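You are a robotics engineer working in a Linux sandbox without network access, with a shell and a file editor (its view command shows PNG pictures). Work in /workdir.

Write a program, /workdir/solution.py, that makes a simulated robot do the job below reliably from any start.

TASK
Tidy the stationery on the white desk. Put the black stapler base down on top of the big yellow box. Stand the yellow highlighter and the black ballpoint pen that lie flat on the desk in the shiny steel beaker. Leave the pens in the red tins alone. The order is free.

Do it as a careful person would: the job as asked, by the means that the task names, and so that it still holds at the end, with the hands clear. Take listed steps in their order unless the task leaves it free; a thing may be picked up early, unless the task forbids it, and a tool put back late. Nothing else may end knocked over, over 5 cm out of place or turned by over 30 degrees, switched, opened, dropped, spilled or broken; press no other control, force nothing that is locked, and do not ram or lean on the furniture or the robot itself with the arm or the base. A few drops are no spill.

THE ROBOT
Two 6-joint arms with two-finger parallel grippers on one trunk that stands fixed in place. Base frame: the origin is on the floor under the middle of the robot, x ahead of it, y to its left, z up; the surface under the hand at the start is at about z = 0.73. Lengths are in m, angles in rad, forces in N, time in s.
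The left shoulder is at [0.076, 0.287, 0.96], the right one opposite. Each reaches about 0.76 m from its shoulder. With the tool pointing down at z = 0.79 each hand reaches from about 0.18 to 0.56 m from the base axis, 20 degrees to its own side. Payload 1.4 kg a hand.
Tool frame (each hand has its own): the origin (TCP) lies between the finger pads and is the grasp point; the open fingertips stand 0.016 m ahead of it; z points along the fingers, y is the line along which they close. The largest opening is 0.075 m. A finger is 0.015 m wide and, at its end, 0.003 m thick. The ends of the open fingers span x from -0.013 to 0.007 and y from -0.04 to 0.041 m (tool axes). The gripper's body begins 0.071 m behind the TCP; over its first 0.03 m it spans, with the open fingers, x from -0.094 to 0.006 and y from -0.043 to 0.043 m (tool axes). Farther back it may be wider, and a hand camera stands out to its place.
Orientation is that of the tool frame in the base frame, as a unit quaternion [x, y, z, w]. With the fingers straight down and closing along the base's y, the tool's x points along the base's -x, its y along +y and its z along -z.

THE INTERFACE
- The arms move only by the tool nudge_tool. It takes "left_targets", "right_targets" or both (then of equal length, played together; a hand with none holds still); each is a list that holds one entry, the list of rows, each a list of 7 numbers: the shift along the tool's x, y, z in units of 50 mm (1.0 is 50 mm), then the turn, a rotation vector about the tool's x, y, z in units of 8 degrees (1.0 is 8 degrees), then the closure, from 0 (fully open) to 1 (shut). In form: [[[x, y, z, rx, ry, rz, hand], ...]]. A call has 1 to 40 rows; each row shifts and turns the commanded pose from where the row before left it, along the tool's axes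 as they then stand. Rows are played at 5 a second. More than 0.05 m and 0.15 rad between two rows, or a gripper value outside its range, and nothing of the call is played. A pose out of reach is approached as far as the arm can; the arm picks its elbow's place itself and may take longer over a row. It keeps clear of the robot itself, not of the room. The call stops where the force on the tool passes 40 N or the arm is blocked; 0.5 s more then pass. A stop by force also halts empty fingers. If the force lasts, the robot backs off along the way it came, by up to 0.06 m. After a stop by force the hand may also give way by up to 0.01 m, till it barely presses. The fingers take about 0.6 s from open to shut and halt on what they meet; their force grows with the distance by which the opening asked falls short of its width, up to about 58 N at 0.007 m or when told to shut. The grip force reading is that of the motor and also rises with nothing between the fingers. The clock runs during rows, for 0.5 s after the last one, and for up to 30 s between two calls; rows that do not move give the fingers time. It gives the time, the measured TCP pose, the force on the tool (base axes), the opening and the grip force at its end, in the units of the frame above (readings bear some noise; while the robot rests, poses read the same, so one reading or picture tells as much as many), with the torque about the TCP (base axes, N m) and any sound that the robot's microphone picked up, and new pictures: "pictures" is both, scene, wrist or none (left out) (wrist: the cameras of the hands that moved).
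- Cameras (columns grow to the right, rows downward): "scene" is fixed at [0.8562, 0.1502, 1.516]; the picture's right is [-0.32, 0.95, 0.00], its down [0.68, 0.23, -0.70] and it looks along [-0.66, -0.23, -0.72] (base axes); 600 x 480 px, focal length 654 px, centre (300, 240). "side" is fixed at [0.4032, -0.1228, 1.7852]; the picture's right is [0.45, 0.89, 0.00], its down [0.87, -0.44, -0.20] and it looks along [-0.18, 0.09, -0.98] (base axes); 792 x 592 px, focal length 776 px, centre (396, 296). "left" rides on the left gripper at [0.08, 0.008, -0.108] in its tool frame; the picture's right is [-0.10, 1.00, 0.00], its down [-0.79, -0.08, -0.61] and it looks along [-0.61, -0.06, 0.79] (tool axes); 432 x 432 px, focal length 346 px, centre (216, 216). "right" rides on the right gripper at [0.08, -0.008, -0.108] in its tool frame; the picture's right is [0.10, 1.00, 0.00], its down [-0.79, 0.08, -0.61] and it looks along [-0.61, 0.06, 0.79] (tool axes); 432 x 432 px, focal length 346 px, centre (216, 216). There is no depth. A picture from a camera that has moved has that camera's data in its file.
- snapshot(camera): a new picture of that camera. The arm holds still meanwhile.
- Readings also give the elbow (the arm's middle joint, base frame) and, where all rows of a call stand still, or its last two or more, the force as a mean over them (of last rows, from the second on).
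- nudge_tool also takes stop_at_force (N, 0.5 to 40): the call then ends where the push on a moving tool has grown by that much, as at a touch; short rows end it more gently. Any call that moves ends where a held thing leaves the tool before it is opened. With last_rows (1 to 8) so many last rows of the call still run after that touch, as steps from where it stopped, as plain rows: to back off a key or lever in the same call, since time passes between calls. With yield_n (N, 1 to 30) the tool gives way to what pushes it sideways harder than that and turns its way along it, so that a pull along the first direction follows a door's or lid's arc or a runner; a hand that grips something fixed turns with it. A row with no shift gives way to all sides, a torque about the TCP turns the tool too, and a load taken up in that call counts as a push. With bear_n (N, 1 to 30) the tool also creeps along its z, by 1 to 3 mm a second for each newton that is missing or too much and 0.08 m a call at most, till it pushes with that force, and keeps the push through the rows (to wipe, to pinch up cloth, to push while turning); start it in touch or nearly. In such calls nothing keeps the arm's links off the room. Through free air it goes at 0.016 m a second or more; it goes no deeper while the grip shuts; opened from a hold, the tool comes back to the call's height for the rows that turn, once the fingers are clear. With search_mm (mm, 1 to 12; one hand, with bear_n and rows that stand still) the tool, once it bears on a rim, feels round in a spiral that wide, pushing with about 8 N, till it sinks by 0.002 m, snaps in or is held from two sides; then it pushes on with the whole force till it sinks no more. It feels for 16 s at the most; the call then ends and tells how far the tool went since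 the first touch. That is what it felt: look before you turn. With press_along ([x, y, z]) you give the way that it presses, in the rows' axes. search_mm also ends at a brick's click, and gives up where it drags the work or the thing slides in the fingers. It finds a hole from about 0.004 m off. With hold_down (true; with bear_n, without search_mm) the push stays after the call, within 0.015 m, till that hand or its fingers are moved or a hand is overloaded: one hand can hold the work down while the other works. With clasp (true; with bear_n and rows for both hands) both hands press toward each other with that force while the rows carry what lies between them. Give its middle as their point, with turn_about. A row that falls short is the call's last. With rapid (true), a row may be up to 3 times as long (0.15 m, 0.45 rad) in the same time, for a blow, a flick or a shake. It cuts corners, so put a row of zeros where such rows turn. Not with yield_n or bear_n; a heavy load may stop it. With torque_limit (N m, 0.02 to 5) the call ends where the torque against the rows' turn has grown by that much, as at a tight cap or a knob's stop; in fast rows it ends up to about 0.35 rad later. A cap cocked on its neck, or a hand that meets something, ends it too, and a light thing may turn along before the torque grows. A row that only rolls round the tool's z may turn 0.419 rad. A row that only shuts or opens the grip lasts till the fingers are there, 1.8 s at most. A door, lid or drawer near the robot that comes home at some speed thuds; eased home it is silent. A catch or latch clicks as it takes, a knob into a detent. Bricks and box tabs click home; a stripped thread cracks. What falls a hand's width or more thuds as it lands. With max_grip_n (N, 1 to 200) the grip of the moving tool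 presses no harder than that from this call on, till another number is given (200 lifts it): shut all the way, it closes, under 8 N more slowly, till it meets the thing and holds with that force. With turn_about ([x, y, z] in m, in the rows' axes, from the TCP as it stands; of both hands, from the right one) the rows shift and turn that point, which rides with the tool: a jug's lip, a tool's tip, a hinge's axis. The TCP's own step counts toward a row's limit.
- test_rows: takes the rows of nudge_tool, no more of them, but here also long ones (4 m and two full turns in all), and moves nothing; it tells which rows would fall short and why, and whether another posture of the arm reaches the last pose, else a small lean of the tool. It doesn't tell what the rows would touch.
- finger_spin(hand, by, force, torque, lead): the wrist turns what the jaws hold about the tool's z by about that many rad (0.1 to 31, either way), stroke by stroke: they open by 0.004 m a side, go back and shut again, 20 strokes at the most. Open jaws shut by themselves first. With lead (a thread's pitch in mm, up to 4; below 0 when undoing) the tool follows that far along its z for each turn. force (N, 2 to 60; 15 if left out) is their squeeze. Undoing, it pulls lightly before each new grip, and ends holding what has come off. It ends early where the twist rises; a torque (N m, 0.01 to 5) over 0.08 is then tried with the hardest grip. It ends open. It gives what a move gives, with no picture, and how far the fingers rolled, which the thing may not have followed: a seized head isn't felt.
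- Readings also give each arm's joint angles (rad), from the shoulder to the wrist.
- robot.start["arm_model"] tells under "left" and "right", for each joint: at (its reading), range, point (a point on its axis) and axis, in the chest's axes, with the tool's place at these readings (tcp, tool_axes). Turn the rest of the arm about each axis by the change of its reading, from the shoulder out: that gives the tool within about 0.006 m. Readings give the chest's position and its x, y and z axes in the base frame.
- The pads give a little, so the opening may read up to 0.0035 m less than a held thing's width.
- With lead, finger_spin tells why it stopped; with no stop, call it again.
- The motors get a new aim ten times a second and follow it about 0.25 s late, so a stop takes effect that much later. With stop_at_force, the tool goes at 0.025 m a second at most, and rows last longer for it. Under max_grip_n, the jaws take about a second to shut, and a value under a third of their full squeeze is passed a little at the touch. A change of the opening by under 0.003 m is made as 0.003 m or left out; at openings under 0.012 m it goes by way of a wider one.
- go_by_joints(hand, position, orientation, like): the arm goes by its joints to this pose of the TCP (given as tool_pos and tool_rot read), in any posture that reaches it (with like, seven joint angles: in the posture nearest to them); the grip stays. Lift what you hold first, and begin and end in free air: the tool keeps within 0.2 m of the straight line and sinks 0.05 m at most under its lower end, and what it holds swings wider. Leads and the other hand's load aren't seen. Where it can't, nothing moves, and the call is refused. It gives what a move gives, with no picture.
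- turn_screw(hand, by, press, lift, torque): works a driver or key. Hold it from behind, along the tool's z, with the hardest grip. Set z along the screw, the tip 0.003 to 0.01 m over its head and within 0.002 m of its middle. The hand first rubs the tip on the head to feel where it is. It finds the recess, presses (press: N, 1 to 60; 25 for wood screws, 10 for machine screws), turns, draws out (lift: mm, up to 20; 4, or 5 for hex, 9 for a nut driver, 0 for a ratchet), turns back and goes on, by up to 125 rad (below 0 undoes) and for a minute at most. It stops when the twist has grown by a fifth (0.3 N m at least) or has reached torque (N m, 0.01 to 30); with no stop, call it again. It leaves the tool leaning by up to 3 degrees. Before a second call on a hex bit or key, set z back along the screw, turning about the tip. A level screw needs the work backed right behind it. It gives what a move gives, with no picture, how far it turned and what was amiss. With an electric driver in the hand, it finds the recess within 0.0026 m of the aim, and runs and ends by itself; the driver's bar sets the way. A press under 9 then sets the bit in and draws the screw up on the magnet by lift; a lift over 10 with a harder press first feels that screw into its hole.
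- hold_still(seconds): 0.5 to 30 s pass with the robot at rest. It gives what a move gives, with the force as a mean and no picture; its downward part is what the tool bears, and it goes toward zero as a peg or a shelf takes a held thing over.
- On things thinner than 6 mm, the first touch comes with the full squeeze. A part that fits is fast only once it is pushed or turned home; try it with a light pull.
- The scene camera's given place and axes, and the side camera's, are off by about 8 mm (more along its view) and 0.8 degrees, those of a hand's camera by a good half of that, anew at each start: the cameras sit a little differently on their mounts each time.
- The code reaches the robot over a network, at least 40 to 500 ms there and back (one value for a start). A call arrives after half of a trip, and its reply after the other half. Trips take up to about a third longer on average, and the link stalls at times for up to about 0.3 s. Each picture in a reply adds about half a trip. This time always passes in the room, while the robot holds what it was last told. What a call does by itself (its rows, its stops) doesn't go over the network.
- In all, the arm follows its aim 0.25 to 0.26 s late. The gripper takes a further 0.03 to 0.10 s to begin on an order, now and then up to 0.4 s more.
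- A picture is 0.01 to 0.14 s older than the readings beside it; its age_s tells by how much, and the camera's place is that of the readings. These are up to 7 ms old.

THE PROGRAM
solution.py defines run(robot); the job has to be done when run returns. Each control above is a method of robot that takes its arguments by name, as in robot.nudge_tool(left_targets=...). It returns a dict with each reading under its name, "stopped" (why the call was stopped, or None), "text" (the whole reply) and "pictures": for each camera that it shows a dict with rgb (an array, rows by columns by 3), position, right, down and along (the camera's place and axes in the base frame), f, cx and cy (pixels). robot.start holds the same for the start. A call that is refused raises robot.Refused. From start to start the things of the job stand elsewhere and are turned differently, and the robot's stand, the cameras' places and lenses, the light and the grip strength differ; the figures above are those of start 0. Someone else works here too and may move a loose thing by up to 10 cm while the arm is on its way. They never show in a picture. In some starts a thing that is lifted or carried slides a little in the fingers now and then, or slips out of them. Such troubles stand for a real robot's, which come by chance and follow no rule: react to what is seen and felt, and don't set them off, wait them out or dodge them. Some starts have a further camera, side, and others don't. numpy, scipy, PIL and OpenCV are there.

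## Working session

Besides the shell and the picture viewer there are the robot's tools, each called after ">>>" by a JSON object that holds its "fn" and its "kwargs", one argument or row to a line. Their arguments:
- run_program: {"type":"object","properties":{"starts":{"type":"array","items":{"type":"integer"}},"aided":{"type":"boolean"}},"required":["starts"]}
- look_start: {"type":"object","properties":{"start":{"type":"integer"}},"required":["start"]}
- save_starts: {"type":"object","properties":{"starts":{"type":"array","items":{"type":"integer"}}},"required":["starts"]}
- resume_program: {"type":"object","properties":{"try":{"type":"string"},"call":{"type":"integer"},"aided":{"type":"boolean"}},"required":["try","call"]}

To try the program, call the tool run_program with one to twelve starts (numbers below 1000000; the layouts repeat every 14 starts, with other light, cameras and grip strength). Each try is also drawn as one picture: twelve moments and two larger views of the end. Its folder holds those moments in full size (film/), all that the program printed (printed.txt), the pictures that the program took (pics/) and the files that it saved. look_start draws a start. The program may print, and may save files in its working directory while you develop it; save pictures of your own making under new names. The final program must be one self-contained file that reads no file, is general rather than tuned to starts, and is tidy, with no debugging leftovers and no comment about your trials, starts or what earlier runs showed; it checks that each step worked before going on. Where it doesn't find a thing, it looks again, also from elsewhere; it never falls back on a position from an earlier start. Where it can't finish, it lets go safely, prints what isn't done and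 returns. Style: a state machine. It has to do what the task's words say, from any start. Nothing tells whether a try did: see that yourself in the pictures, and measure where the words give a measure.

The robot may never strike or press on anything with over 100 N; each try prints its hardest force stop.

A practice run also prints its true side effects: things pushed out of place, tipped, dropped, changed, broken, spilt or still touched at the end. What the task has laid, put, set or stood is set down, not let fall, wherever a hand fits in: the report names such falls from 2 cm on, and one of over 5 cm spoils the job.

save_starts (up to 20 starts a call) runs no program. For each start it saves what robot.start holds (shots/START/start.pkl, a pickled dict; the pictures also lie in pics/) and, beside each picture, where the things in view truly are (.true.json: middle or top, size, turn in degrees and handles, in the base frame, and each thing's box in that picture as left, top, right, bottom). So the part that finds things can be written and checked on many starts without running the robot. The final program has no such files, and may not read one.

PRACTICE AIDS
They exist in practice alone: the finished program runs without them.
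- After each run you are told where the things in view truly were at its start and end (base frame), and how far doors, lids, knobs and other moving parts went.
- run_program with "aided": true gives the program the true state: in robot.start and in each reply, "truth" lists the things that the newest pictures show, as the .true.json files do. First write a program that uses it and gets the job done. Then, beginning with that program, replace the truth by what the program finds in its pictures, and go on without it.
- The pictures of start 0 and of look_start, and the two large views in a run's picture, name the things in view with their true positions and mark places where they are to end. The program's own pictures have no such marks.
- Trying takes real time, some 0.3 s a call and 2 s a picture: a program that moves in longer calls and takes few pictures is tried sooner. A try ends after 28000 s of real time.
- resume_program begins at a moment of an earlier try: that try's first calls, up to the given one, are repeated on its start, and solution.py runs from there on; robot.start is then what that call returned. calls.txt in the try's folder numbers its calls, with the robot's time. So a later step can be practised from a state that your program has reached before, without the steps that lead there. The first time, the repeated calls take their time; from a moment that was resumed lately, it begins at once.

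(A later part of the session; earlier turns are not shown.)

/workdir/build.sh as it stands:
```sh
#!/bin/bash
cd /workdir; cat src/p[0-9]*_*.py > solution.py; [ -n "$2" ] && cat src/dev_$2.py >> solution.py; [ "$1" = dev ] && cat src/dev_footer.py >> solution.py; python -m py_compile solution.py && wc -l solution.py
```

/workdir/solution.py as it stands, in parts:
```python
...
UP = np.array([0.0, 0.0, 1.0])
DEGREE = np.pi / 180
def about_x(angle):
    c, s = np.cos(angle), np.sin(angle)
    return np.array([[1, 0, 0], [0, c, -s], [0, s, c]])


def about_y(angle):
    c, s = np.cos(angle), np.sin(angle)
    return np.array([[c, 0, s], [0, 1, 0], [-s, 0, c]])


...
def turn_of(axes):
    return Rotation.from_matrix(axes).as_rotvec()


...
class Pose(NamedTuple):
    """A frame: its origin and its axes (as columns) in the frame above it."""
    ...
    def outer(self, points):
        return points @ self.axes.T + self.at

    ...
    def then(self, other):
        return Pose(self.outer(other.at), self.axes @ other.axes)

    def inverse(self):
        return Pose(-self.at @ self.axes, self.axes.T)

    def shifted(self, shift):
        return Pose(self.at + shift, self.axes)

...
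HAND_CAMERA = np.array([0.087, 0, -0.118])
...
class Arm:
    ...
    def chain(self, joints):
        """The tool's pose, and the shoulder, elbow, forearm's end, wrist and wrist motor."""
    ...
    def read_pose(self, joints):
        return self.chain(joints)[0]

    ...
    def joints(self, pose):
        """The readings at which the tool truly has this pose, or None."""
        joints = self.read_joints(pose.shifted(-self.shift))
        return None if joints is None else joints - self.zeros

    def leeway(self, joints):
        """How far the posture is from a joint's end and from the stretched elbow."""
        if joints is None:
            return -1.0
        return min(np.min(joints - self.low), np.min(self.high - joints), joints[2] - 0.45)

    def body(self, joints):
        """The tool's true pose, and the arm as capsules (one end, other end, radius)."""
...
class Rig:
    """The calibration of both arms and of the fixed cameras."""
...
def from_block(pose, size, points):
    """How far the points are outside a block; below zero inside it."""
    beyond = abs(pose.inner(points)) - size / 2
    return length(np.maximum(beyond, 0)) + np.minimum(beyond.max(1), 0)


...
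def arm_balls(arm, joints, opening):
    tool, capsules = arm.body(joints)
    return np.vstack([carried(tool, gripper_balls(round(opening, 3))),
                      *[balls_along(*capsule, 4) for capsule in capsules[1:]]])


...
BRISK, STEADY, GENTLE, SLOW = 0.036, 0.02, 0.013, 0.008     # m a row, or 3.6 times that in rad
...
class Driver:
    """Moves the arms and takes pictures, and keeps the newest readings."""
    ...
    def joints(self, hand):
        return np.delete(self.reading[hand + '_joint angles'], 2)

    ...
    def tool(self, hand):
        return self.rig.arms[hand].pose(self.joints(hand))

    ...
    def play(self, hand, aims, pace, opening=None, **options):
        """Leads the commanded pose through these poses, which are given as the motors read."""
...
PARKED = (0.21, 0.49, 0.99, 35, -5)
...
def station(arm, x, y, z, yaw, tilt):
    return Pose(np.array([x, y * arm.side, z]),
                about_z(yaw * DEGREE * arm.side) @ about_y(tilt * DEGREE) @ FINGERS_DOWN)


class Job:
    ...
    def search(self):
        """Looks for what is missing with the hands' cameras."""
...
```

```bash
cd /workdir && cat src/p1_geometry.py | sed -n 1,250p
```

```text
"""Tidy the desk: the stapler onto the yellow box, both loose pens into the steel beaker.

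The program surveys the desk, calibrates its arms and cameras on the things that it sees, and
then runs a state machine that picks, carries, sets down and checks one thing after the other.
Lengths are in m, angles in rad, and places in the robot's base frame unless said otherwise.
"""
from collections import Counter
from contextlib import suppress
from dataclasses import dataclass
from functools import lru_cache
from itertools import product
from typing import NamedTuple

import cv2
import numpy as np
from scipy.interpolate import interp1d
from scipy.spatial.transform import Rotation, Slerp

# ---------------------------------------------------------------------------- geometry

DESK = 0.73
UP = np.array([0.0, 0.0, 1.0])
DEGREE = np.pi / 180


def about_x(angle):
    c, s = np.cos(angle), np.sin(angle)
    return np.array([[1, 0, 0], [0, c, -s], [0, s, c]])


def about_y(angle):
    c, s = np.cos(angle), np.sin(angle)
    return np.array([[c, 0, s], [0, 1, 0], [-s, 0, c]])


def about_z(angle):
    c, s = np.cos(angle), np.sin(angle)
    return np.array([[c, -s, 0], [s, c, 0], [0, 0, 1]])


def about(vector):
    return cv2.Rodrigues(np.asarray(vector, float))[0]


def turn_of(axes):
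    return Rotation.from_matrix(axes).as_rotvec()


def heading(vector):
    return np.arctan2(vector[1], vector[0])


def length(vector):
    return np.linalg.norm(vector, axis=-1)


class Pose(NamedTuple):
    """A frame: its origin and its axes (as columns) in the frame above it."""
    at: np.ndarray
    axes: np.ndarray

    def outer(self, points):
        return points @ self.axes.T + self.at

    def inner(self, points):
        return (points - self.at) @ self.axes

    def then(self, other):
        return Pose(self.outer(other.at), self.axes @ other.axes)

    def inverse(self):
        return Pose(-self.at @ self.axes, self.axes.T)

    def shifted(self, shift):
        return Pose(self.at + shift, self.axes)

    def slid(self, step):
        """Moved over the desk by (x, y, turn about the vertical)."""
        return Pose(self.at + [step[0], step[1], 0], about_z(step[2]) @ self.axes)


def block(xs, ys, zs):
    return np.array(list(product(xs, ys, zs)), float)


def ring(radius, height, count=48):
    angles = np.linspace(0, 2 * np.pi, count, endpoint=False)
    return np.c_[radius * np.cos(angles), radius * np.sin(angles), np.full(count, height)]


def tube(*sections):
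    """Points of a body along x, from oval sections (x, half width, half height, middle z)."""
    circle = ring(1, 0, 16)
    return np.vstack([np.c_[np.full(16, x), circle[:, 0] * wide, z + circle[:, 1] * high]
                      for x, wide, high, z in sections])


def solve(errors, start, spread, tolerance, rounds=4, trust=1.0):
    """Robust least squares for unknowns that lie about `spread` from zero."""
    guess = np.array(start, float)
    for _ in range(rounds):
        now = errors(guess)
        slope = np.stack([(errors(guess + step) - now) / 1e-3 for step in np.diag(spread * 1e-3)], 1)
        weighted = slope.T * trust / (tolerance ** 2 + now ** 2)
        guess -= spread * np.linalg.solve(weighted @ slope + np.eye(len(guess)),
                                          weighted @ now + guess / spread)
    return guess


# ---------------------------------------------------------------------------- the things

@dataclass(frozen=True, eq=False)
class Thing:
    """A thing of the job. Its frame lies in its middle, x along it and z up as it stands."""
    name: str
    tone: str
    size: np.ndarray
    points: np.ndarray

    @property
    def ends(self):
        return np.outer([-0.5, 0.5], [self.size[0], 0, 0])

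    def lying(self, x, y, yaw, floor=DESK):
        return Pose(np.array([x, y, floor + self.size[2] / 2]), about_z(yaw))


def pen_shape(*sections):
    return tube(*[(x, radius, radius, 0) for x, radius in sections])


BOX = Thing('yellow box', 'yellow', np.array([0.16, 0.1, 0.05]),
            block((-0.0794, 0.0794), (-0.0495, 0.0495), (-0.025, 0.0245)))
STAPLER = Thing('stapler', 'dark', np.array([0.15, 0.038, 0.056]), np.vstack([
    *[block((-x, x), (-y, y), (-0.028, -0.021))
      for x, y in ((0.074, 0.0085), (0.071, 0.015), (0.0645, 0.018))],
    tube((-0.069, 0.008, 0.0055, 0.0175), (-0.062, 0.0165, 0.0115, 0.02), (-0.03, 0.019, 0.013, 0.02),
         (0.021, 0.0187, 0.013, 0.014), (0.067, 0.0174, 0.012, 0.004), (0.073, 0.012, 0.009, 0.0))]))
BEAKER = Thing('beaker', 'dark', np.array([0.076, 0.076, 0.11]), ring(0.038, 0.0555))
HIGHLIGHTER = Thing('highlighter', 'yellow', np.array([0.115, 0.017, 0.017]),
                    pen_shape((-0.0566, 0.0028), (-0.0444, 0.0074), (0.056, 0.0086)))
BALLPOINT = Thing('ballpoint pen', 'dark', np.array([0.14, 0.009, 0.01]),
                  pen_shape((-0.069, 0.0015), (-0.056, 0.004), (0.0, 0.0045), (0.069, 0.0043)))
BOX_TOP = DESK + BOX.size[2]
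BEAKER_FLOOR, BEAKER_RIM = DESK + 0.005, DESK + BEAKER.size[2]
PENS = HIGHLIGHTER, BALLPOINT
THINGS = {thing.name: thing for thing in (BOX, STAPLER, BEAKER, HIGHLIGHTER, BALLPOINT)}


# ---------------------------------------------------------------------------- the arms

FULL_OPENING = 0.075
FINGERS_DOWN = np.diag([-1.0, 1.0, -1.0])
TOOL_IN_WRIST = np.array([[0, 0, 1.0], [0, 1, 0], [-1, 0, 0]])
TCP_FROM_WRIST = np.array([0.0441, 0, 0.1663])
SHOULDER_OUT, UPPER_ARM, FOREARM, WRIST = 0.02, 0.264, np.array([0.245, 0, 0.06]), 0.074
FINGER = np.vstack([block((-0.013, 0.007), (0, 0.003), (0.016,)),
                    block((-0.03, 0.006), (0, 0.008), (-0.01,)),
                    block((-0.092, 0.006), (0, 0.027), (-0.058, -0.075))])
PALM = block((-0.094, 0.006), (-0.043, 0.043), (-0.071, -0.095))
HAND_CAMERA = np.array([0.087, 0, -0.118])

# What may be amiss with an arm: its joints' zeros, its place, its camera's place and aim.
ARM_SPREAD = np.r_[np.array([0.6, 0.6, 0.8, 3.5, 3.5, 3.5]) * DEGREE, [0.006] * 3,
                   [0.007] * 3, [0.3 * DEGREE] * 3]


def fingers(opening):
    """The corners of both fingers in the tool frame."""
    return [(FINGER + [0, opening / 2, 0]) * [1, side, 1] for side in (1, -1)]


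class Arm:
    """An arm's kinematics, both as its motors read and as corrected by the calibration."""

    def __init__(self, name, start):
        model = start['arm_model'][name]
        self.name = name
        self.side = 1 if name == 'left' else -1
        self.base = np.r_[model['point'][0][:2], 0] + start['chest position']
        self.low, self.high = np.delete(model['range'], 2, 0).T
        self.usual = self.read_joints(Pose(self.base + [0.34, -0.1 * self.side, -0.14], FINGERS_DOWN))
        self.calibrate(np.zeros(len(ARM_SPREAD)))

    def calibrate(self, faults):
        """Takes on the faults; the arm's own place is off by faults[6:9] in its usual posture."""
        self.faults = faults
        self.zeros = faults[:6]
        self.shift = (faults[6:9] + self.read_pose(self.usual).at
                      - self.read_pose(self.usual + self.zeros).at)

    def chain(self, joints):
        """The tool's pose, and the shoulder, elbow, forearm's end, wrist and wrist motor."""
        swing = about_z(-self.side * joints[0])
        pitch = joints[1] + joints[2] - np.pi / 2
        hand = swing @ about_y(pitch + joints[3])
        shoulder = self.base + swing[:, 0] * SHOULDER_OUT
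        elbow = shoulder + swing @ about_y(joints[1])[:, 2] * UPPER_ARM
        cuff = elbow + swing @ about_y(pitch) @ FOREARM
        wrist = cuff + hand[:, 0] * WRIST
        axes = (hand @ about_z(self.side * (joints[4] - np.pi / 2))
                @ about_x(-self.side * joints[5]) @ TOOL_IN_WRIST)
        return (Pose(wrist + axes @ TCP_FROM_WRIST, axes),
                np.array([shoulder, elbow, cuff, wrist, wrist + hand[:, 2] * 0.065]))

    def read_pose(self, joints):
        return self.chain(joints)[0]

    def read_joints(self, pose):
        """The joint angles (elbow up) at which the motors read this pose, or None."""
        wrist = pose.at - pose.axes @ TCP_FROM_WRIST - self.base
        swing = heading(wrist)
        hand = about_z(-swing) @ pose.axes @ TOOL_IN_WRIST.T
        pitch = np.arctan2(-hand[2, 0], hand[0, 0])
        out = np.hypot(*wrist[:2]) - SHOULDER_OUT - WRIST * np.cos(pitch)
        up = wrist[2] + WRIST * np.sin(pitch)
        span, forearm = np.hypot(out, up), np.hypot(FOREARM[0], FOREARM[2])
        if not 0.1 < span < UPPER_ARM + forearm:
            return None
        lean = np.arctan2(out, up) - np.arccos(
            (UPPER_ARM ** 2 + span ** 2 - forearm ** 2) / (2 * UPPER_ARM * span))
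        slope = (np.arctan2(UPPER_ARM * np.cos(lean) - up, out - UPPER_ARM * np.sin(lean))
                 + np.arctan2(FOREARM[2], FOREARM[0]))
        return np.array([-self.side * swing, lean, slope - lean + np.pi / 2, pitch - slope,
                         self.side * np.arcsin(np.clip(hand[1, 0], -1, 1)) + np.pi / 2,
                         -self.side * np.arctan2(-hand[1, 2], hand[1, 1])])

    def pose(self, joints):
        """Where the tool truly is at these readings."""
        return self.read_pose(joints + self.zeros).shifted(self.shift)

    def joints(self, pose):
        """The readings at which the tool truly has this pose, or None."""
        joints = self.read_joints(pose.shifted(-self.shift))
        return None if joints is None else joints - self.zeros

    def leeway(self, joints):
        """How far the posture is from a joint's end and from the stretched elbow."""
        if joints is None:
            return -1.0
        return min(np.min(joints - self.low), np.min(self.high - joints), joints[2] - 0.45)

    def body(self, joints):
        """The tool's true pose, and the arm as capsules (one end, other end, radius)."""
        tool, knots = self.chain(joints + self.zeros)
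        tool = tool.shifted(self.shift)
        shoulder, elbow, cuff, wrist, motor = knots + self.shift
        barrel, camera = tool.outer(np.array([[-0.044, 0, -0.1], HAND_CAMERA]))
        return tool, [(shoulder, elbow, 0.05), (elbow, cuff, 0.055), (cuff, motor, 0.04),
                      (wrist, motor, 0.04), (wrist, barrel, 0.035), (barrel, camera, 0.019)]
```

```bash
cd /workdir && cat src/p2_vision.py; cat tools/recm.py; cat tools/t_lean.py
```

```text
# ---------------------------------------------------------------------------- seeing

FIXED_SPREAD = np.r_[[0.008] * 3, [0.6 * DEGREE] * 3]
CELL = 0.002
GRID = np.stack(np.meshgrid(np.arange(0.08, 0.84, CELL), np.arange(-0.6, 0.64, CELL),
                            indexing='ij'), -1)
WITHIN_REACH = (abs(GRID[..., 0] - 0.46) < 0.26) & (abs(GRID[..., 1] - 0.02) < 0.5)


def ramp(values, zero, one):
    return np.clip((values - zero) / (one - zero), 0, 1)


def sample(image, pixels):
    xs, ys = np.moveaxis(pixels.astype(np.float32), -1, 0)
    return cv2.remap(image, xs, ys, cv2.INTER_LINEAR).reshape(xs.shape)


def cell_of(points):
    cells = np.round((points[..., :2] - GRID[0, 0]) / CELL).astype(int)
    return tuple(np.moveaxis(np.clip(cells, 0, np.array(GRID.shape[:2]) - 1), -1, 0))


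class Camera(NamedTuple):
    frame: Pose
    focal: float
    middle: np.ndarray

    def depth(self, points):
        return self.frame.inner(points)[..., 2]

    def project(self, points):
        local = self.frame.inner(points)
        return local[..., :2] / np.maximum(local[..., 2:], 0.01) * self.focal + self.middle


class Rig:
    """The calibration of both arms and of the fixed cameras."""

    def __init__(self, start):
        self.arms = {name: Arm(name, start) for name in ('left', 'right')}
        self.fixed = {name: np.zeros(6) for name in start['pictures'] if name not in self.arms}

    def faults(self, name):
        return self.arms[name].faults if name in self.arms else self.fixed[name]

    def spread(self, name):
        return ARM_SPREAD if name in self.arms else FIXED_SPREAD

    def calibrate(self, name, faults):
        if name in self.arms:
            self.arms[name].calibrate(faults)
        else:
            self.fixed[name] = faults


class View:
    """A picture, with the arms' postures and openings at the time."""

    def __init__(self, rig, name, picture, postures):
        self.rig, self.name, self.postures = rig, name, postures
        axes = np.array([picture[key] for key in ('right', 'down', 'along')]).T
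        self.given = Pose(np.array(picture['position']), Rotation.from_matrix(axes).as_matrix())
        if name in rig.arms:
            self.given = rig.arms[name].read_pose(postures[name][0]).inverse().then(self.given)
        self.lens = picture['f'], np.array([picture['cx'], picture['cy']]) - 0.5
        rgb = cv2.GaussianBlur(np.asarray(picture['rgb'], np.float32), (0, 0), 0.6)
        red, green, blue = cv2.split(rgb)
        self.grey = (red + green + blue) / 3
        self.tones = {'yellow': (red + green) / 2 - blue, 'dark': -self.grey}
        self.yellow = ramp((np.minimum(red, green) - blue) / (np.maximum(red, green) + 15), 0.25, 0.4)
        self.coloured = ramp(np.ptp(rgb, axis=2) / (rgb.max(2) + 15), 0.22, 0.32)
        self.refresh()

    def mounted(self):
        """The calibrated camera in its tool's frame or, if it is fixed, in the base frame."""
        faults = self.rig.faults(self.name)[-6:]
        return Camera(Pose(self.given.at + faults[:3], about(faults[3:]) @ self.given.axes), *self.lens)

    def aimed(self):
        camera = self.mounted()
        if self.name not in self.rig.arms:
            return camera
        tool = self.rig.arms[self.name].pose(self.postures[self.name][0])
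        return camera._replace(frame=tool.then(camera.frame))

    def refresh(self):
        """Brings the camera and the mask of what the robot hides up to the calibration."""
        self.camera = self.aimed()
        self.clear = np.ones(self.grey.shape, np.float32)
        for name, (joints, opening) in self.postures.items():
            tool, capsules = self.rig.arms[name].body(joints)
            for part in (*fingers(opening), PALM):
                self.cover(self.clear, tool.outer(part), 0.003 if name == self.name else 0.01)
            if name != self.name:
                for one, other, radius in capsules:
                    self.cover(self.clear, np.array([one, other]), radius + 0.005)
        pixels = self.camera.project(np.dstack([GRID[::4, ::4], np.full(GRID[::4, ::4].shape[:2], DESK)]))
        bright = sample(cv2.blur(self.grey, (5, 5)) * self.clear, pixels)
        bright = cv2.erode(cv2.dilate(bright, np.ones((15, 15))), np.ones((9, 9)))
        self.desk_grey = cv2.resize(bright, GRID.shape[1::-1]) + 10

    def cover(self, mask, points, margin):
        """Clears the mask over the hull of these points, widened by the margin."""
        points = points[self.camera.depth(points) > 0.02]
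        if len(points):
            rim = ring(margin, 0, 8) @ self.camera.frame.axes.T
            pixels = self.camera.project((points[:, None] + rim).reshape(-1, 3))
            cv2.fillConvexPoly(mask, cv2.convexHull(np.round(pixels).astype(np.int32)), 0)

    def without(self, bodies):
        """The mask of what neither the robot nor these bodies (sets of points) hide."""
        mask = self.clear.copy()
        for points in bodies:
            self.cover(mask, points, 0.003)
        return mask

    def plan(self, height, mask):
        """The picture laid on a level plane: maps of seen, dark, yellow and other than desk."""
        pixels = self.camera.project(np.dstack([GRID, np.full(GRID.shape[:2], height)]))
        seen = (sample(mask, pixels) > 0.99).astype(np.float32)
        coloured = sample(self.coloured, pixels)
        dark = ramp(sample(self.grey, pixels) / self.desk_grey, 0.7, 0.5) * (1 - coloured) * seen
        return {'seen': seen, 'dark': dark, 'yellow': sample(self.yellow, pixels),
                'other': np.maximum(dark, coloured)}


def bulk(thing, pose):
    """The points of all that a thing hides."""
    foot = ring(0.028, -0.055) if thing is BEAKER else thing.points[:0]
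    return pose.outer(np.vstack([thing.points, foot]))


def stencil(thing):
    """Groups of level points: those that show the thing, and those that show what is round it."""
    if thing is BEAKER:
        return ([half[:, :2] for half in np.split(ring(0.033, 0, 32), 2)],
                [half[:, :2] for half in np.split(ring(0.042, 0, 32), 2)])
    long, wide = thing.size[:2] / 2
    across = np.linspace(-1, 1, 3) * max(wide - 0.007, 0.001)
    along = np.linspace(-1, 1, 18) * (long - 0.007)
    inside = [block(part, across, [0])[:, :2] for part in np.split(along, 3)]
    beside, beyond = wide + (0.02 if thing is STAPLER else 0.01), long + 0.015
    around = [block(along, [beside], [0]), block(along, [-beside], [0]),
              block([-beyond, beyond], [-beside, 0, beside], [0])]
    return inside, [group[:, :2] for group in around]


def spot(thing, view, mask, floor=DESK, where=WITHIN_REACH):
    """The likeliest poses of a thing in one picture, each with a score of up to 1."""
    heights = {BEAKER.name: [0.11], BOX.name: [0.005, 0.045], STAPLER.name: [0.003, 0.04]}.get(
        thing.name, [thing.size[2] / 2])
    plans = [view.plan(floor + height, mask) for height in heights]
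    maps = {key: np.min([plan[key] for plan in plans], 0) for key in plans[0]}
    if thing is STAPLER:
        maps['dark'] = cv2.morphologyEx(maps['dark'], cv2.MORPH_CLOSE, np.ones((7, 7)))
    own = 'other' if thing is BEAKER else thing.tone
    foreign = 'other' if thing is BALLPOINT and floor == DESK else own
    seen = maps['seen']
    match, apart = seen * (2 * maps[own] - 1), seen * (1 - 2 * maps[foreign])
    cells = np.flatnonzero(where & WITHIN_REACH & (seen > 0 if thing is BEAKER else match > 0))
    if not len(cells):
        return []
    inside, around = stencil(thing)
    yaws = np.arange(0, np.pi, 5 * DEGREE) if thing is not BEAKER else np.arange(4) * np.pi / 4
    scores = []
    for yaw in yaws:
        parts = []
        for evidence, groups in ((match, inside), (apart, around)):
            for group in groups:
                steps = np.round(group @ about_z(yaw)[:2, :2].T / CELL).astype(int) @ [GRID.shape[1], 1]
                parts.append(evidence.ravel()[steps[:, None] + cells].mean(0))
        scores.append(0.7 * np.mean(parts, 0) + 0.3 * np.min(parts, 0))
    best, yaw = np.max(scores, 0), yaws[np.argmax(scores, 0)]
    places = GRID.reshape(-1, 2)[cells]
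    found = []
    while len(found) < 3 and best.max() > 0.15:
        k = best.argmax()
        found.append((best[k], thing.lying(*places[k], yaw[k], floor)))
        best[length(places - places[k]) < 0.04] = -1
    return found


class Outline(NamedTuple):
    """Points of a thing's outline, and for each the line in the picture on which it was seen."""
    points: np.ndarray
    normals: np.ndarray
    offsets: np.ndarray
    in_sight: float
    found: float

    def errors(self, camera, pose):
        return np.sum(camera.project(pose.outer(self.points)) * self.normals, 1) - self.offsets


def trace(thing, pose, view, mask, reach, count=72):
    """Looks for the thing's edge across its expected outline, up to `reach` to either side."""
    camera = view.camera
    if camera.depth(pose.outer(thing.points)).min() < 0.03:
        return Outline(np.zeros((0, 3)), np.zeros((0, 2)), np.zeros(0), 0, 0)
    corners = camera.project(pose.outer(thing.points))
    hull = cv2.convexHull(corners.astype(np.float32), returnPoints=False)[:, 0]
    ahead = np.roll(hull, -1)
    sides = corners[ahead] - corners[hull]
    normals = sides[:, ::-1] * [1, -1] / length(sides)[:, None]
    bends = np.arccos(np.clip(np.sum(np.roll(normals, 1, 0) * np.roll(normals, -1, 0), 1), -1, 1))
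    shares = length(sides) / length(sides).sum() + 0.02 * bends
    marks = np.interp((np.arange(count) + 0.5) / count, np.r_[0, shares.cumsum()] / shares.sum(),
                      np.arange(len(hull) + 1))
    side, part = marks.astype(int), marks[:, None] % 1
    points = thing.points[hull[side]] * (1 - part) + thing.points[ahead[side]] * part
    normals, pixels = normals[side], camera.project(pose.outer(points))

    span = max(2, int(reach * camera.focal / camera.depth(pose.at)))
    steps = np.arange(-span - 2, span + 3)
    probes = pixels[:, None] + normals[:, None] * steps[:, None]
    tone, grey, clear = (sample(image, probes) for image in (view.tones[thing.tone], view.grey, mask))
    fall = tone[:, :-2] - tone[:, 2:]
    clear = (clear[:, :-2] > 0.99) & (clear[:, 2:] > 0.99)
    strong = clear & (fall > 0.14 * (grey[:, 2:] + 20))
    peaks = strong[:, 1:-1] & (fall[:, 1:-1] >= fall[:, :-2]) & (fall[:, 1:-1] > fall[:, 2:])
    merit = peaks * fall[:, 1:-1] * np.exp(-(steps[2:-2] / span) ** 2)
    rows = np.flatnonzero(merit.max(1) > 0)
    k = merit[rows].argmax(1) + 1
    before, peak, after = (fall[rows, k + step] for step in (-1, 0, 1))
    edge = steps[k + 1] + 0.5 * (before - after) / (before + after - 2 * peak)
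    return Outline(points[rows], normals[rows], np.sum(pixels[rows] * normals[rows], 1) + edge,
                   clear[:, span + 1].mean(), np.sum(abs(edge) < 0.6 * span + 0.5) / count)


class Fit(NamedTuple):
    pose: Pose
    in_sight: float
    found: float

    @property
    def quality(self):
        return self.found / (self.in_sight + 0.05)

    @property
    def evidence(self):
        return self.found - 0.5 * self.in_sight

    @property
    def sure(self):
        return self.quality > np.interp(self.in_sight, (2, 4), (0.68, 0.56)) and self.in_sight > 0.35

    @property
    def refuted(self):
        return self.quality < 0.5 and self.in_sight > 0.6


def fit(thing, pose, sights, move=Pose.slid, spread=(0.02, 0.02, 0.3)):
    """Moves a thing till its outline fits the pictures; `sights` pairs views with masks."""
    step = np.zeros(len(spread))
    for reach in (0.01, 0.006, 0.003):
        outlines = [(view.camera, trace(thing, move(pose, step), view, mask, reach))
                    for view, mask in sights]
        step = solve(lambda trial: np.concatenate([line.errors(camera, move(pose, trial))
                                                   for camera, line in outlines]),
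                     step, np.array(spread), reach * 250, rounds=3)
    pose = move(pose, step)
    outlines = [trace(thing, pose, view, mask, 0.003) for view, mask in sights]
    return Fit(pose, sum(line.in_sight for line in outlines), sum(line.found for line in outlines))


def fit_either_way(thing, pose, sights):
    """Like fit, also trying the thing turned end for end."""
    turns = (0,) if thing is BOX or thing is BEAKER else (0, np.pi)
    return max((fit(thing, pose.slid([0, 0, turn]), sights) for turn in turns),
               key=lambda result: result.found)
import pickle, sys, numpy as np, cv2
sys.path.insert(0,'/workdir/tools')
from mont import mont
# recm.py RUN cams cols scale first_call last_call
st,L=pickle.load(open(f'/workdir/runs/{sys.argv[1]}/rec.pkl','rb'))
cams=sys.argv[2].split(',');ims=[];a,b=(int(sys.argv[5]),int(sys.argv[6])) if len(sys.argv)>5 else (0,9999)
for i,(n,kw,r) in enumerate(L):
    for c in cams:
        if a<=i<=b and c in r.get('pictures',{}):
            im=r['pictures'][c]['rgb'][:,:,::-1].copy();im=(255*(im/255)**0.75).astype(np.uint8)
            cv2.putText(im,f"{i} {c}",(5,20),0,0.7,(0,255,0),2);ims.append(im)
print(len(ims));cv2.imwrite('/workdir/view/a.png',mont(ims,int(sys.argv[3]),float(sys.argv[4])))
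exec(open('/workdir/tools/vant.py').read().split("if __name__")[0])
ims=[]
for spec in sys.argv[1:]:
    run,a,b=spec.split(':');st,rig,P,C,view,k=recorded(run)
    desk=Desk(P,[view(c) for c in C[:k+1] if c.cam])
    g=[c for c in C[int(a):int(b)] if c.cam];V=[view(c) for c in g]
    T=truth_at(st,C,g[-1].i);P=dict(P);del P['stapler']
    P['yellow box']=locate(BOX,V,P,desk.bare).pose
    t0=time.time();r=locate(STAPLER,V,P,desk.bare)
    print(spec,len(V),'true',*T['stapler'][:3],'est',r and f'{r.pose.outer(np.array([0,0,-0.012])).round(3)} {np.degrees(heading(r.pose.axes[:,0])):.0f} {np.degrees(np.arccos(r.pose.axes[2,2])):.0f} {r.in_sight:.2f} {r.quality:.2f}',f'{time.time()-t0:.0f}s')
    for c,v in list(zip(g,V))[-2:]: ims.append(crop(c,v,T['stapler'][0]+UP*.01,0.12,260,[(r.pose.outer(STAPLER.points),(0,0,255))] if r else []))
cv2.imwrite('/workdir/view/a.png',mont(ims,4,1.0))
```

```bash
cd /workdir && cat > src/dev_probe.py <<'E'


def run(robot):
    import pickle
    d = Driver(robot)
    for hand, arm in d.rig.arms.items():
        d.play(hand, [station(arm, *PARKED)], BRISK)
    rng = np.random.default_rng(0)
    out = []
    for hand in ('right', 'left'):
        arm = d.rig.arms[hand]
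        n = 0
        while n < (350 if hand == 'right' else 80):
            p = station(arm, rng.uniform(0.13, 0.4), rng.uniform(-0.25, 0.45), rng.uniform(0.745, 0.9), rng.uniform(-180, 180), 0)
            p = Pose(p.at, p.axes @ about_y(rng.uniform(-35, 35) * DEGREE) @ about_x(rng.uniform(-15, 15) * DEGREE))
            j = arm.joints(p)
            if arm.leeway(j) < 0.03:
                continue
            hi = arm.joints(p.shifted(UP * 0.1))
            if arm.leeway(hi) < 0.03:
                continue
            n += 1
            path = np.vstack([np.linspace(d.joints(hand), hi, 14)[1:], np.linspace(hi, j, 6)[1:]])
            poses = [d.aims[hand]] + [arm.read_pose(q) for q in path]
            steps = [a.inverse().then(b) for a, b in zip(poses, poses[1:])]
            rows = [[*(s.at / 0.05).tolist(), *(turn_of(s.axes) / (8 * DEGREE)).tolist(), 0] for s in steps]
            try:
                r = robot.test_rows(**{hand + '_targets': [rows]})
                out.append((hand, path, r['text']))
            except robot.Refused as e:
                out.append((hand, path, 'REFUSED ' + str(e)))
    pickle.dump((robot.start, out), open('probe.pkl', 'wb'))
E
cat src/p[0-9]*_*.py src/dev_probe.py > solution.py; python tools/t_lean.py 012_start7:61:64 012_start7:64:102 012_start8:73:76 012_start5:73:76
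```

```text
012_start7:61:64 2 true [0.339 0.227 0.749] -171.0 91 est [0.323 0.245 0.761] -168 28 2.00 0.45 0s
012_start7:64:102 18 true [0.339 0.227 0.749] -171.0 91 est [0.331 0.22  0.763] 2 60 6.49 0.29 5s
012_start8:73:76 2 true [0.568 0.164 0.762] -139.0 103 est [0.559 0.183 0.764] -134 25 2.00 0.67 1s
012_start5:73:76 2 true [0.33  0.204 0.746] -4.0 0 est [0.327 0.205 0.746] 176 0 1.21 0.91 0s
```

>>> {"fn": "run_program", "kwargs": {
  "starts": [0],
  "aided": true
}}

```text
start 0: the program ran to its end; ended at 50 s after 432 calls; force stops 0; side effects: none; picture: runs/013_start0/film.png
truly, at the start (base frame, m): stapler middle [0.267, 0.055, 0.746], turned 68.0 degrees; photo paper box middle [0.361, 0.226, 0.755], turned -1.0 degrees; highlighter middle [0.36, -0.322, 0.739], turned -72.0 degrees; steel beaker middle [0.433, -0.055, 0.785], turned -66.0 degrees; ballpoint pen middle [0.434, 0.087, 0.735], turned 71.0 degrees; stapler arm middle [0.268, 0.056, 0.771], turned to -0.0 degrees (shut 0.0, open 9.0); keyboard ctrl key middle [0.534, 0.128, 0.743], slid to -0.0 (shut 0.0, open 0.003); keyboard fn key middle [0.535, 0.099, 0.743], slid to -0.0 (shut 0.0, open 0.003); keyboard alt key middle [0.536, 0.07, 0.743], slid to -0.0 (shut 0.0, open 0.003); keyboard right key middle [0.542, -0.126, 0.743], slid to -0.0 (shut 0.0, open 0.003); keyboard left key middle [0.541, -0.088, 0.743], slid to -0.0 (shut 0.0, open 0.003); keyboard shift key middle [0.555, 0.119, 0.743], slid to -0.0 (shut 0.0, open 0.003); keyboard y key middle [0.556, 0.085, 0.743], slid to -0.0 (shut 0.0, open 0.003); keyboard space key middle [0.538, -0.006, 0.743], slid to -0.0 (shut 0.0, open 0.003); keyboard x key middle [0.557, 0.066, 0.743], slid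 to -0.0 (shut 0.0, open 0.003); keyboard down key middle [0.563, -0.126, 0.743], slid to -0.0 (shut 0.0, open 0.003)
truly, at the end (base frame, m): stapler middle [0.267, 0.055, 0.746], turned 68.0 degrees; photo paper box middle [0.361, 0.226, 0.755], turned -1.0 degrees; highlighter middle [0.36, -0.322, 0.739], turned -72.0 degrees; steel beaker middle [0.433, -0.055, 0.785], turned -66.0 degrees; ballpoint pen middle [0.434, 0.087, 0.735], turned 71.0 degrees; document folder middle [0.4, -0.548, 0.747], turned -88.0 degrees; document folder middle [0.4, -0.548, 0.74], turned -90.0 degrees; document folder middle [0.4, -0.548, 0.733], turned -91.0 degrees; sticky note pad middle [0.5, -0.55, 0.755], turned -65.0 degrees; computer mouse middle [0.54, -0.29, 0.749], turned -10.0 degrees
truly, parts that move: stapler arm turns from 0 (shut) to 9 (open) degrees: -0 at the start, -0 to -0 on the way, -0 at the end; keyboard ctrl key slides from 0 (shut) to 3 (open) mm: -0 at the start, -0 to -0 on the way, -0 at the end; keyboard fn key slides from 0 (shut) to 3 (open) mm: -0 at the start, -0 to -0 on the way, -0 at the end; keyboard alt key slides from 0 (shut) to 3 (open) mm: -0 at the start, -0 to -0 on the way, -0 at the end; keyboard right key slides from 0 (shut) to 3 (open) mm: -0 at the start, -0 to -0 on the way, -0 at the end; keyboard left key slides from 0 (shut) to 3 (open) mm: -0 at the start, -0 to -0 on the way, -0 at the end; keyboard shift key slides from 0 (shut) to 3 (open) mm: -0 at the start, -0 to -0 on the way, -0 at the end; keyboard y key slides from 0 (shut) to 3 (open) mm: -0 at the start, -0 to -0 on the way, -0 at the end
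```

View /workdir/view/a.png

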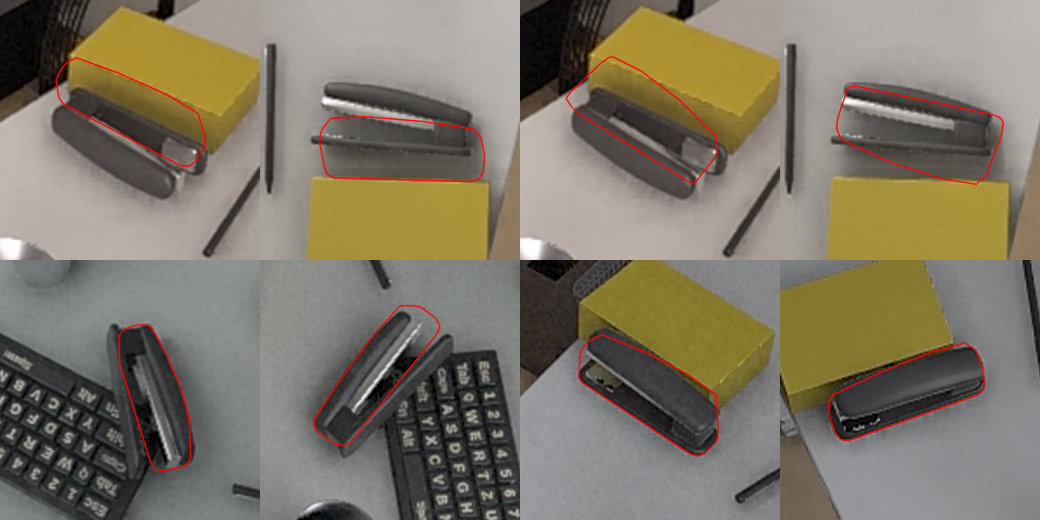

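```bash
cd /workdir && ./build.sh dev >/dev/null; cat src/p3a_survey.py | sed -n 1,60p; python - <<'E'
import pickle,collections,re
st,out=pickle.load(open('runs/013_start0/probe.pkl','rb'))
print(collections.Counter(re.sub(r'[\d.]+','#',t)[:150] for h,p,t in out).most_common(8))
E
```

```text
# ---------------------------------------------------------------------------- calibrating

FINGERTIPS = np.array([[0.0051, side * 0.0397, 0.0143] for side in (1, -1)])


def see_fingertips(views):
    """The pixels at which these pictures of one hand's camera show its open fingertips."""
    camera = Camera(views[0].given, *views[0].lens)
    mean = np.mean([np.minimum(view.grey / np.percentile(view.grey[:200], 75), 1) for view in views], 0)
    tips = []
    for finger in fingers(FULL_OPENING):
        tip = camera.project(finger[[2, 3]].mean(0))
        corner = np.round(tip).astype(int) - [20, 10]
        wedge = np.full((40, 40), 255, np.uint8)
        outline = np.round((camera.project(finger[:8]) - corner) * 16).astype(np.int32)
        cv2.fillConvexPoly(wedge, cv2.convexHull(outline), 0, cv2.LINE_AA, 4)
        near = cv2.getRectSubPix(mean.astype(np.float32), (140, 140), tuple(corner + 19.5))
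        match = cv2.matchTemplate(near, wedge.astype(np.float32), cv2.TM_CCOEFF_NORMED)
        best = cv2.minMaxLoc(cv2.resize(match, None, fx=5, fy=5, interpolation=cv2.INTER_CUBIC))[3]
        tips.append(tip + (np.array(best) - 2) / 5 - 50)
    return np.array(tips)


def agreeing(thing, sights, floor=DESK, where=WITHIN_REACH, least=1.0):
    """Looks for a thing in each picture. Gives the finds that agree best: (worth, view, pose)."""
    finds = []
    for view, mask in sights:
        for score, pose in spot(thing, view, mask, floor, where):
            result = fit_either_way(thing, pose, [(view, mask)])
            finds.append((score + result.quality, view, result.pose))
    finds.sort(key=lambda find: -find[0])
    groups = [[]]
    for _, _, middle in finds:
        group = {}
        for worth, view, pose in finds:
            parallel = thing is BEAKER or abs(pose.axes[:, 0] @ middle.axes[:, 0]) > 0.95
            if worth > least and parallel and length(pose.at - middle.at) < 0.07:
                group.setdefault(view, (worth, view, pose))
        groups.append(list(group.values()))
    return max(groups, key=lambda group: sum((worth - least) ** 2 for worth, _, _ in group[:4]))


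def adjust(rig, poses, outlines, tips, tolerance):
    """Calibrates the rig and moves the things till all outlines and fingertips fit."""
    parts = [*rig.arms, *rig.fixed]
    spreads = [rig.spread(part) for part in parts] + [np.array([0.05, 0.05, 0.3])] * len(poses)
    cuts = np.cumsum([len(spread) for spread in spreads])[:-1]
    views = list(dict.fromkeys(view for view, _, _ in outlines))

    def apply(guess):
        values = np.split(guess, cuts)
        for part, faults in zip(parts, values):
            rig.calibrate(part, faults)
        return {name: pose.slid(step) for (name, pose), step in zip(poses.items(), values[len(parts):])}

    def errors(guess):
        moved = apply(guess)
        cameras = {view: view.aimed() for view in views}
[('every row is in reach', 281), ("right hand would fall short: row #, #, #, #, #, # (row #: the arm would meet the robot's body; short by # m and # rad; no clear posture reaches the la", 23), ("right hand would fall short: row #, # (row #: the arm would meet the robot's body; short by # m and # rad; no clear posture reaches the last pose from", 23), ("right hand would fall short: row # (row #: the arm would meet the robot's body; short by # m and # rad; no clear posture reaches the last pose from he", 20), ("right hand would fall short: row #, #, # (row #: the arm would meet the robot's body; short by # m and # rad; no clear posture reaches the last pose f", 15), ("right hand would fall short: row #, #, #, # (row #: the arm would meet the robot's body; short by # m and # rad; no clear posture reaches the last pos", 14), ("right hand would fall short: row #, #, #, #, # (row #: the arm would meet the robot's body; short by # m and # rad; no clear posture reaches the last ", 11), ("right hand would fall short: row #, #, #,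 #, #, #, # (row #: the arm would meet the robot's body; short by # m and # rad; no clear posture reaches the", 7)]
```

```bash
cd /workdir && cat > tools/t_body.py <<'E'
import sys,pickle,re,numpy as np
sys.path.insert(0,'/workdir')
import solution as S
from solution import *
st,out=pickle.load(open('runs/013_start0/probe.pkl','rb'))
rig=Rig(st)
good=[];bad=[];why={}
for h,path,t in out:
    arm=rig.arms[h]
    if t.startswith('every'): good+= [(h,j) for j in path]; continue
    m=re.search(r'\(row (\d+): ([^;]*);',t)
    k=int(m.group(1))-1;why[m.group(2)]=why.get(m.group(2),0)+1
    good+=[(h,j) for j in path[:k]]
    if 'body' in m.group(2): bad.append((h,path[k]))
print(why,len(good),len(bad))
def feat(h,j):
    arm=rig.arms[h];tool,k=arm.chain(j);m=np.array([1,-arm.side,1])
    return np.r_[j,(k*m).ravel(),tool.at*m,tool.outer(HAND_CAMERA)*m,tool.outer(np.array([-0.094,0,-0.08]))*m]
G=np.array([feat(*x) for x in good]);B=np.array([feat(*x) for x in bad])
np.savez('/tmp/body.npz',G=G,B=B)
import matplotlib;matplotlib.use('Agg');import matplotlib.pyplot as plt
f,a=plt.subplots(2,3,figsize=(14,8))
for ax,(i,k,n) in zip(a.ravel(),[(0,1,'j1 j2'),(9,10,'elbow xy'),(12,13,'cuff xy'),(15,16,'wrist xy'),(15,17,'wrist xz'),(24,26,'cam xz')]):
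    ax.plot(G[:,i],G[:,k],'g.',ms=2);ax.plot(B[:,i],B[:,k],'r.',ms=4);ax.set_title(n)
plt.tight_layout();plt.savefig('view/a.png',dpi=75)
E
python tools/t_body.py
```

```text
{"the arm would meet the robot's body": 149} 7125 149Traceback (most recent call last):
  File "/workdir/tools/t_body.py", line 21, in <module>
    import matplotlib;matplotlib.use('Agg');import matplotlib.pyplot as plt
    ^^^^^^^^^^^^^^^^^
ModuleNotFoundError: No module named 'matplotlib'
```

View /workdir/view/a.png

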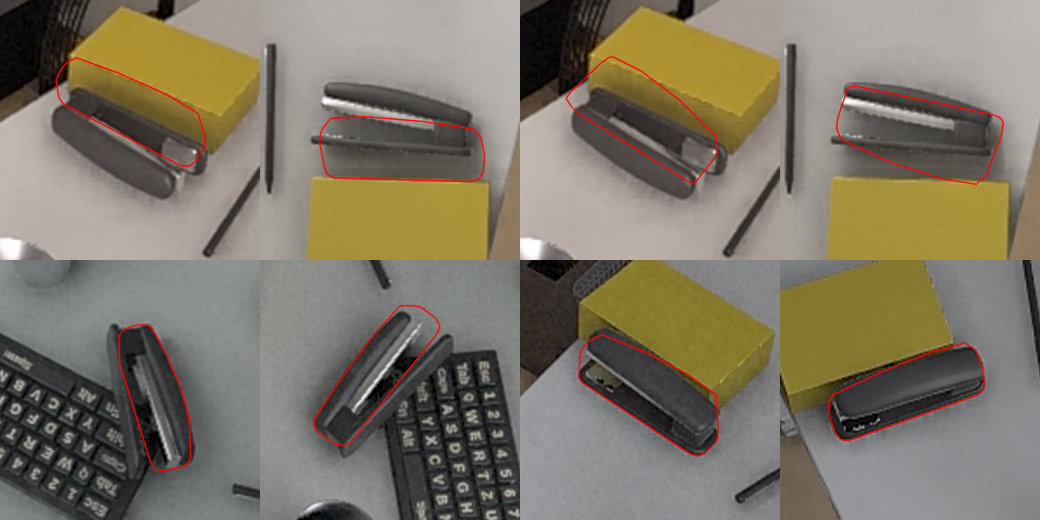

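```bash
cd /workdir && cat > /tmp/pl.py <<'E'
import numpy as np,cv2
d=np.load('/tmp/body.npz');G,B=d['G'],d['B']
ims=[]
for i,k,n in [(0,1,'j1 j2'),(9,10,'elbow xy'),(12,13,'cuff xy'),(15,16,'wrist xy'),(15,17,'wrist xz'),(24,26,'cam xz')]:
    im=np.full((320,340,3),255,np.uint8);A=np.vstack([G,B]);lo,hi=A[:,[i,k]].min(0),A[:,[i,k]].max(0)
    for X,c,r in((G,(0,160,0),1),(B,(0,0,255),2)):
        for p in (X[:,[i,k]]-lo)/(hi-lo): cv2.circle(im,(int(10+p[0]*320),int(310-p[1]*270)),r,c,-1)
    cv2.putText(im,f'{n} x {lo[0]:.2f}..{hi[0]:.2f} y {lo[1]:.2f}..{hi[1]:.2f}',(3,15),0,0.45,(0,0,0),1);ims.append(im)
cv2.imwrite('/workdir/view/a.png',np.vstack([np.hstack(ims[:3]),np.hstack(ims[3:])]))
E
python /tmp/pl.py
```

```text
(no output)
```

View /workdir/view/a.png

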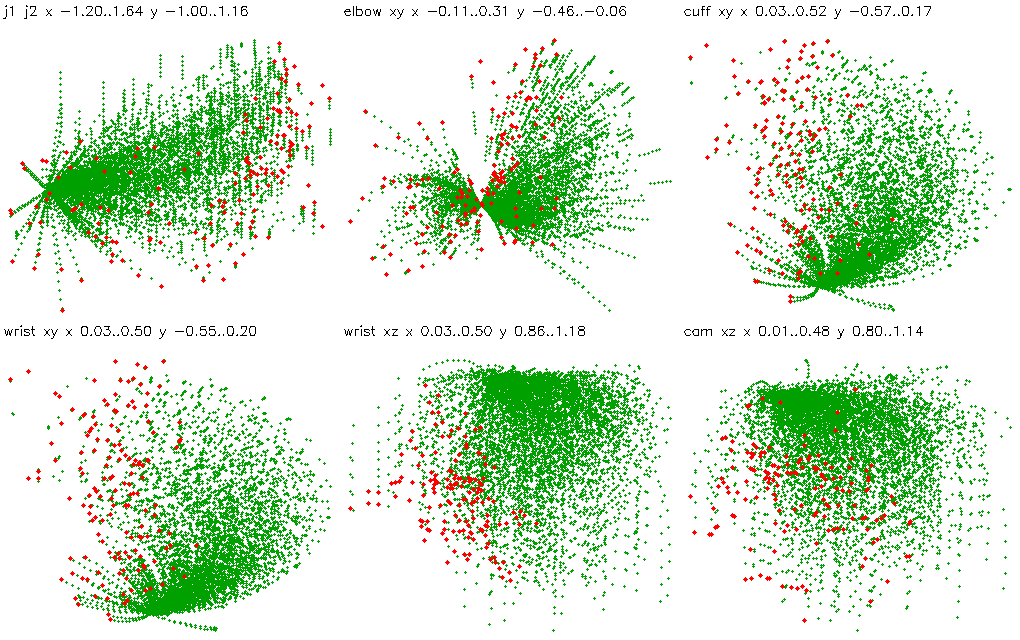

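```bash
cd /workdir && cat > tools/t_body2.py <<'E'
import sys,numpy as np
sys.path.insert(0,'/workdir')
from solution import *
import pickle
st,out=pickle.load(open('runs/013_start0/probe.pkl','rb'))
arm=Rig(st).arms['right']
d=np.load('/tmp/body.npz');G,B=d['G'][:,:6],d['B'][:,:6]
G=G[(d['G'][:,15]<0.3)&(d['G'][:,17]<1.12)]
bg=np.array([arm_balls(arm,j,0.075) for j in G]);bb=np.array([arm_balls(arm,j,0.075) for j in B])
def dist(b,x,z0,z1,y=0.45):
    P=Pose(np.array([0,0,(z0+z1)/2]),np.eye(3));s=np.array([2*x,2*y,z1-z0])
    return (from_block(P,s,b[...,:3].reshape(-1,3)).reshape(b.shape[:2])-b[...,3]).min(1)
def rep(*a):
    g,b=dist(bg,*a),dist(bb,*a)
    print(a,'bad pct',np.percentile(b,[10,50,90,97,100]).round(3),'good pct',np.percentile(g,[0,1,3,10]).round(3),len(g))
rep(0.165,0.835,0.925)
res=[]
for x in (0.12,0.14,0.16,0.18):
  for z0 in (0.8,0.84,0.88):
    for z1 in (0.93,0.96,0.99,1.02):
      for y in (0.33,0.45):
        g,b=dist(bg,x,z0,z1,y),dist(bb,x,z0,z1,y);t=np.percentile(b,92)
        res.append(((g<t).sum(),x,z0,z1,y,round(t,3)))
for r in sorted(res)[:6]: print(r);rep(*r[1:5])
j=np.array([1.185,0.915,1.183,0.988,1.389,-1.595]);print(dist(arm_balls(arm,j,0.075)[None],0.165,0.835,0.925),dist(arm_balls(arm,j,0.075)[None],*sorted(res)[0][1:5]))
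E
python tools/t_body2.py
```

```text
(0.165, 0.835, 0.925) bad pct [-0.045 -0.029 -0.     0.02   0.037] good pct [-0.064 -0.045 -0.038 -0.021] 1910
(np.int64(583), 0.18, 0.8, 0.96, 0.45, np.float64(-0.018))
(0.18, 0.8, 0.96, 0.45) bad pct [-0.079 -0.047 -0.019 -0.007  0.003] good pct [-0.098 -0.077 -0.063 -0.043] 1910
(np.int64(618), 0.16, 0.8, 0.93, 0.45, np.float64(0.006))
(0.16, 0.8, 0.93, 0.45) bad pct [-0.059 -0.027  0.002  0.021  0.033] good pct [-0.079 -0.053 -0.039 -0.02 ] 1910
(np.int64(618), 0.18, 0.84, 0.96, 0.45, np.float64(-0.016))
(0.18, 0.84, 0.96, 0.45) bad pct [-0.062 -0.046 -0.018 -0.005  0.003] good pct [-0.078 -0.066 -0.059 -0.042] 1910
(np.int64(619), 0.14, 0.8, 0.93, 0.45, np.float64(0.02))
(0.14, 0.8, 0.93, 0.45) bad pct [-0.045 -0.011  0.017  0.034  0.049] good pct [-0.071 -0.043 -0.029 -0.008] 1910
(np.int64(619), 0.14, 0.8, 0.96, 0.45, np.float64(0.012))
(0.14, 0.8, 0.96, 0.45) bad pct [-0.061 -0.018  0.01   0.021  0.041] good pct [-0.081 -0.058 -0.043 -0.016] 1910
(np.int64(620), 0.14, 0.84, 0.93, 0.45, np.float64(0.021))
(0.14, 0.84, 0.93, 0.45) bad pct [-0.044 -0.011  0.019  0.034  0.049] good pct [-0.06  -0.043 -0.029 -0.008] 1910
[-0.00600676] [-0.02100676]
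```

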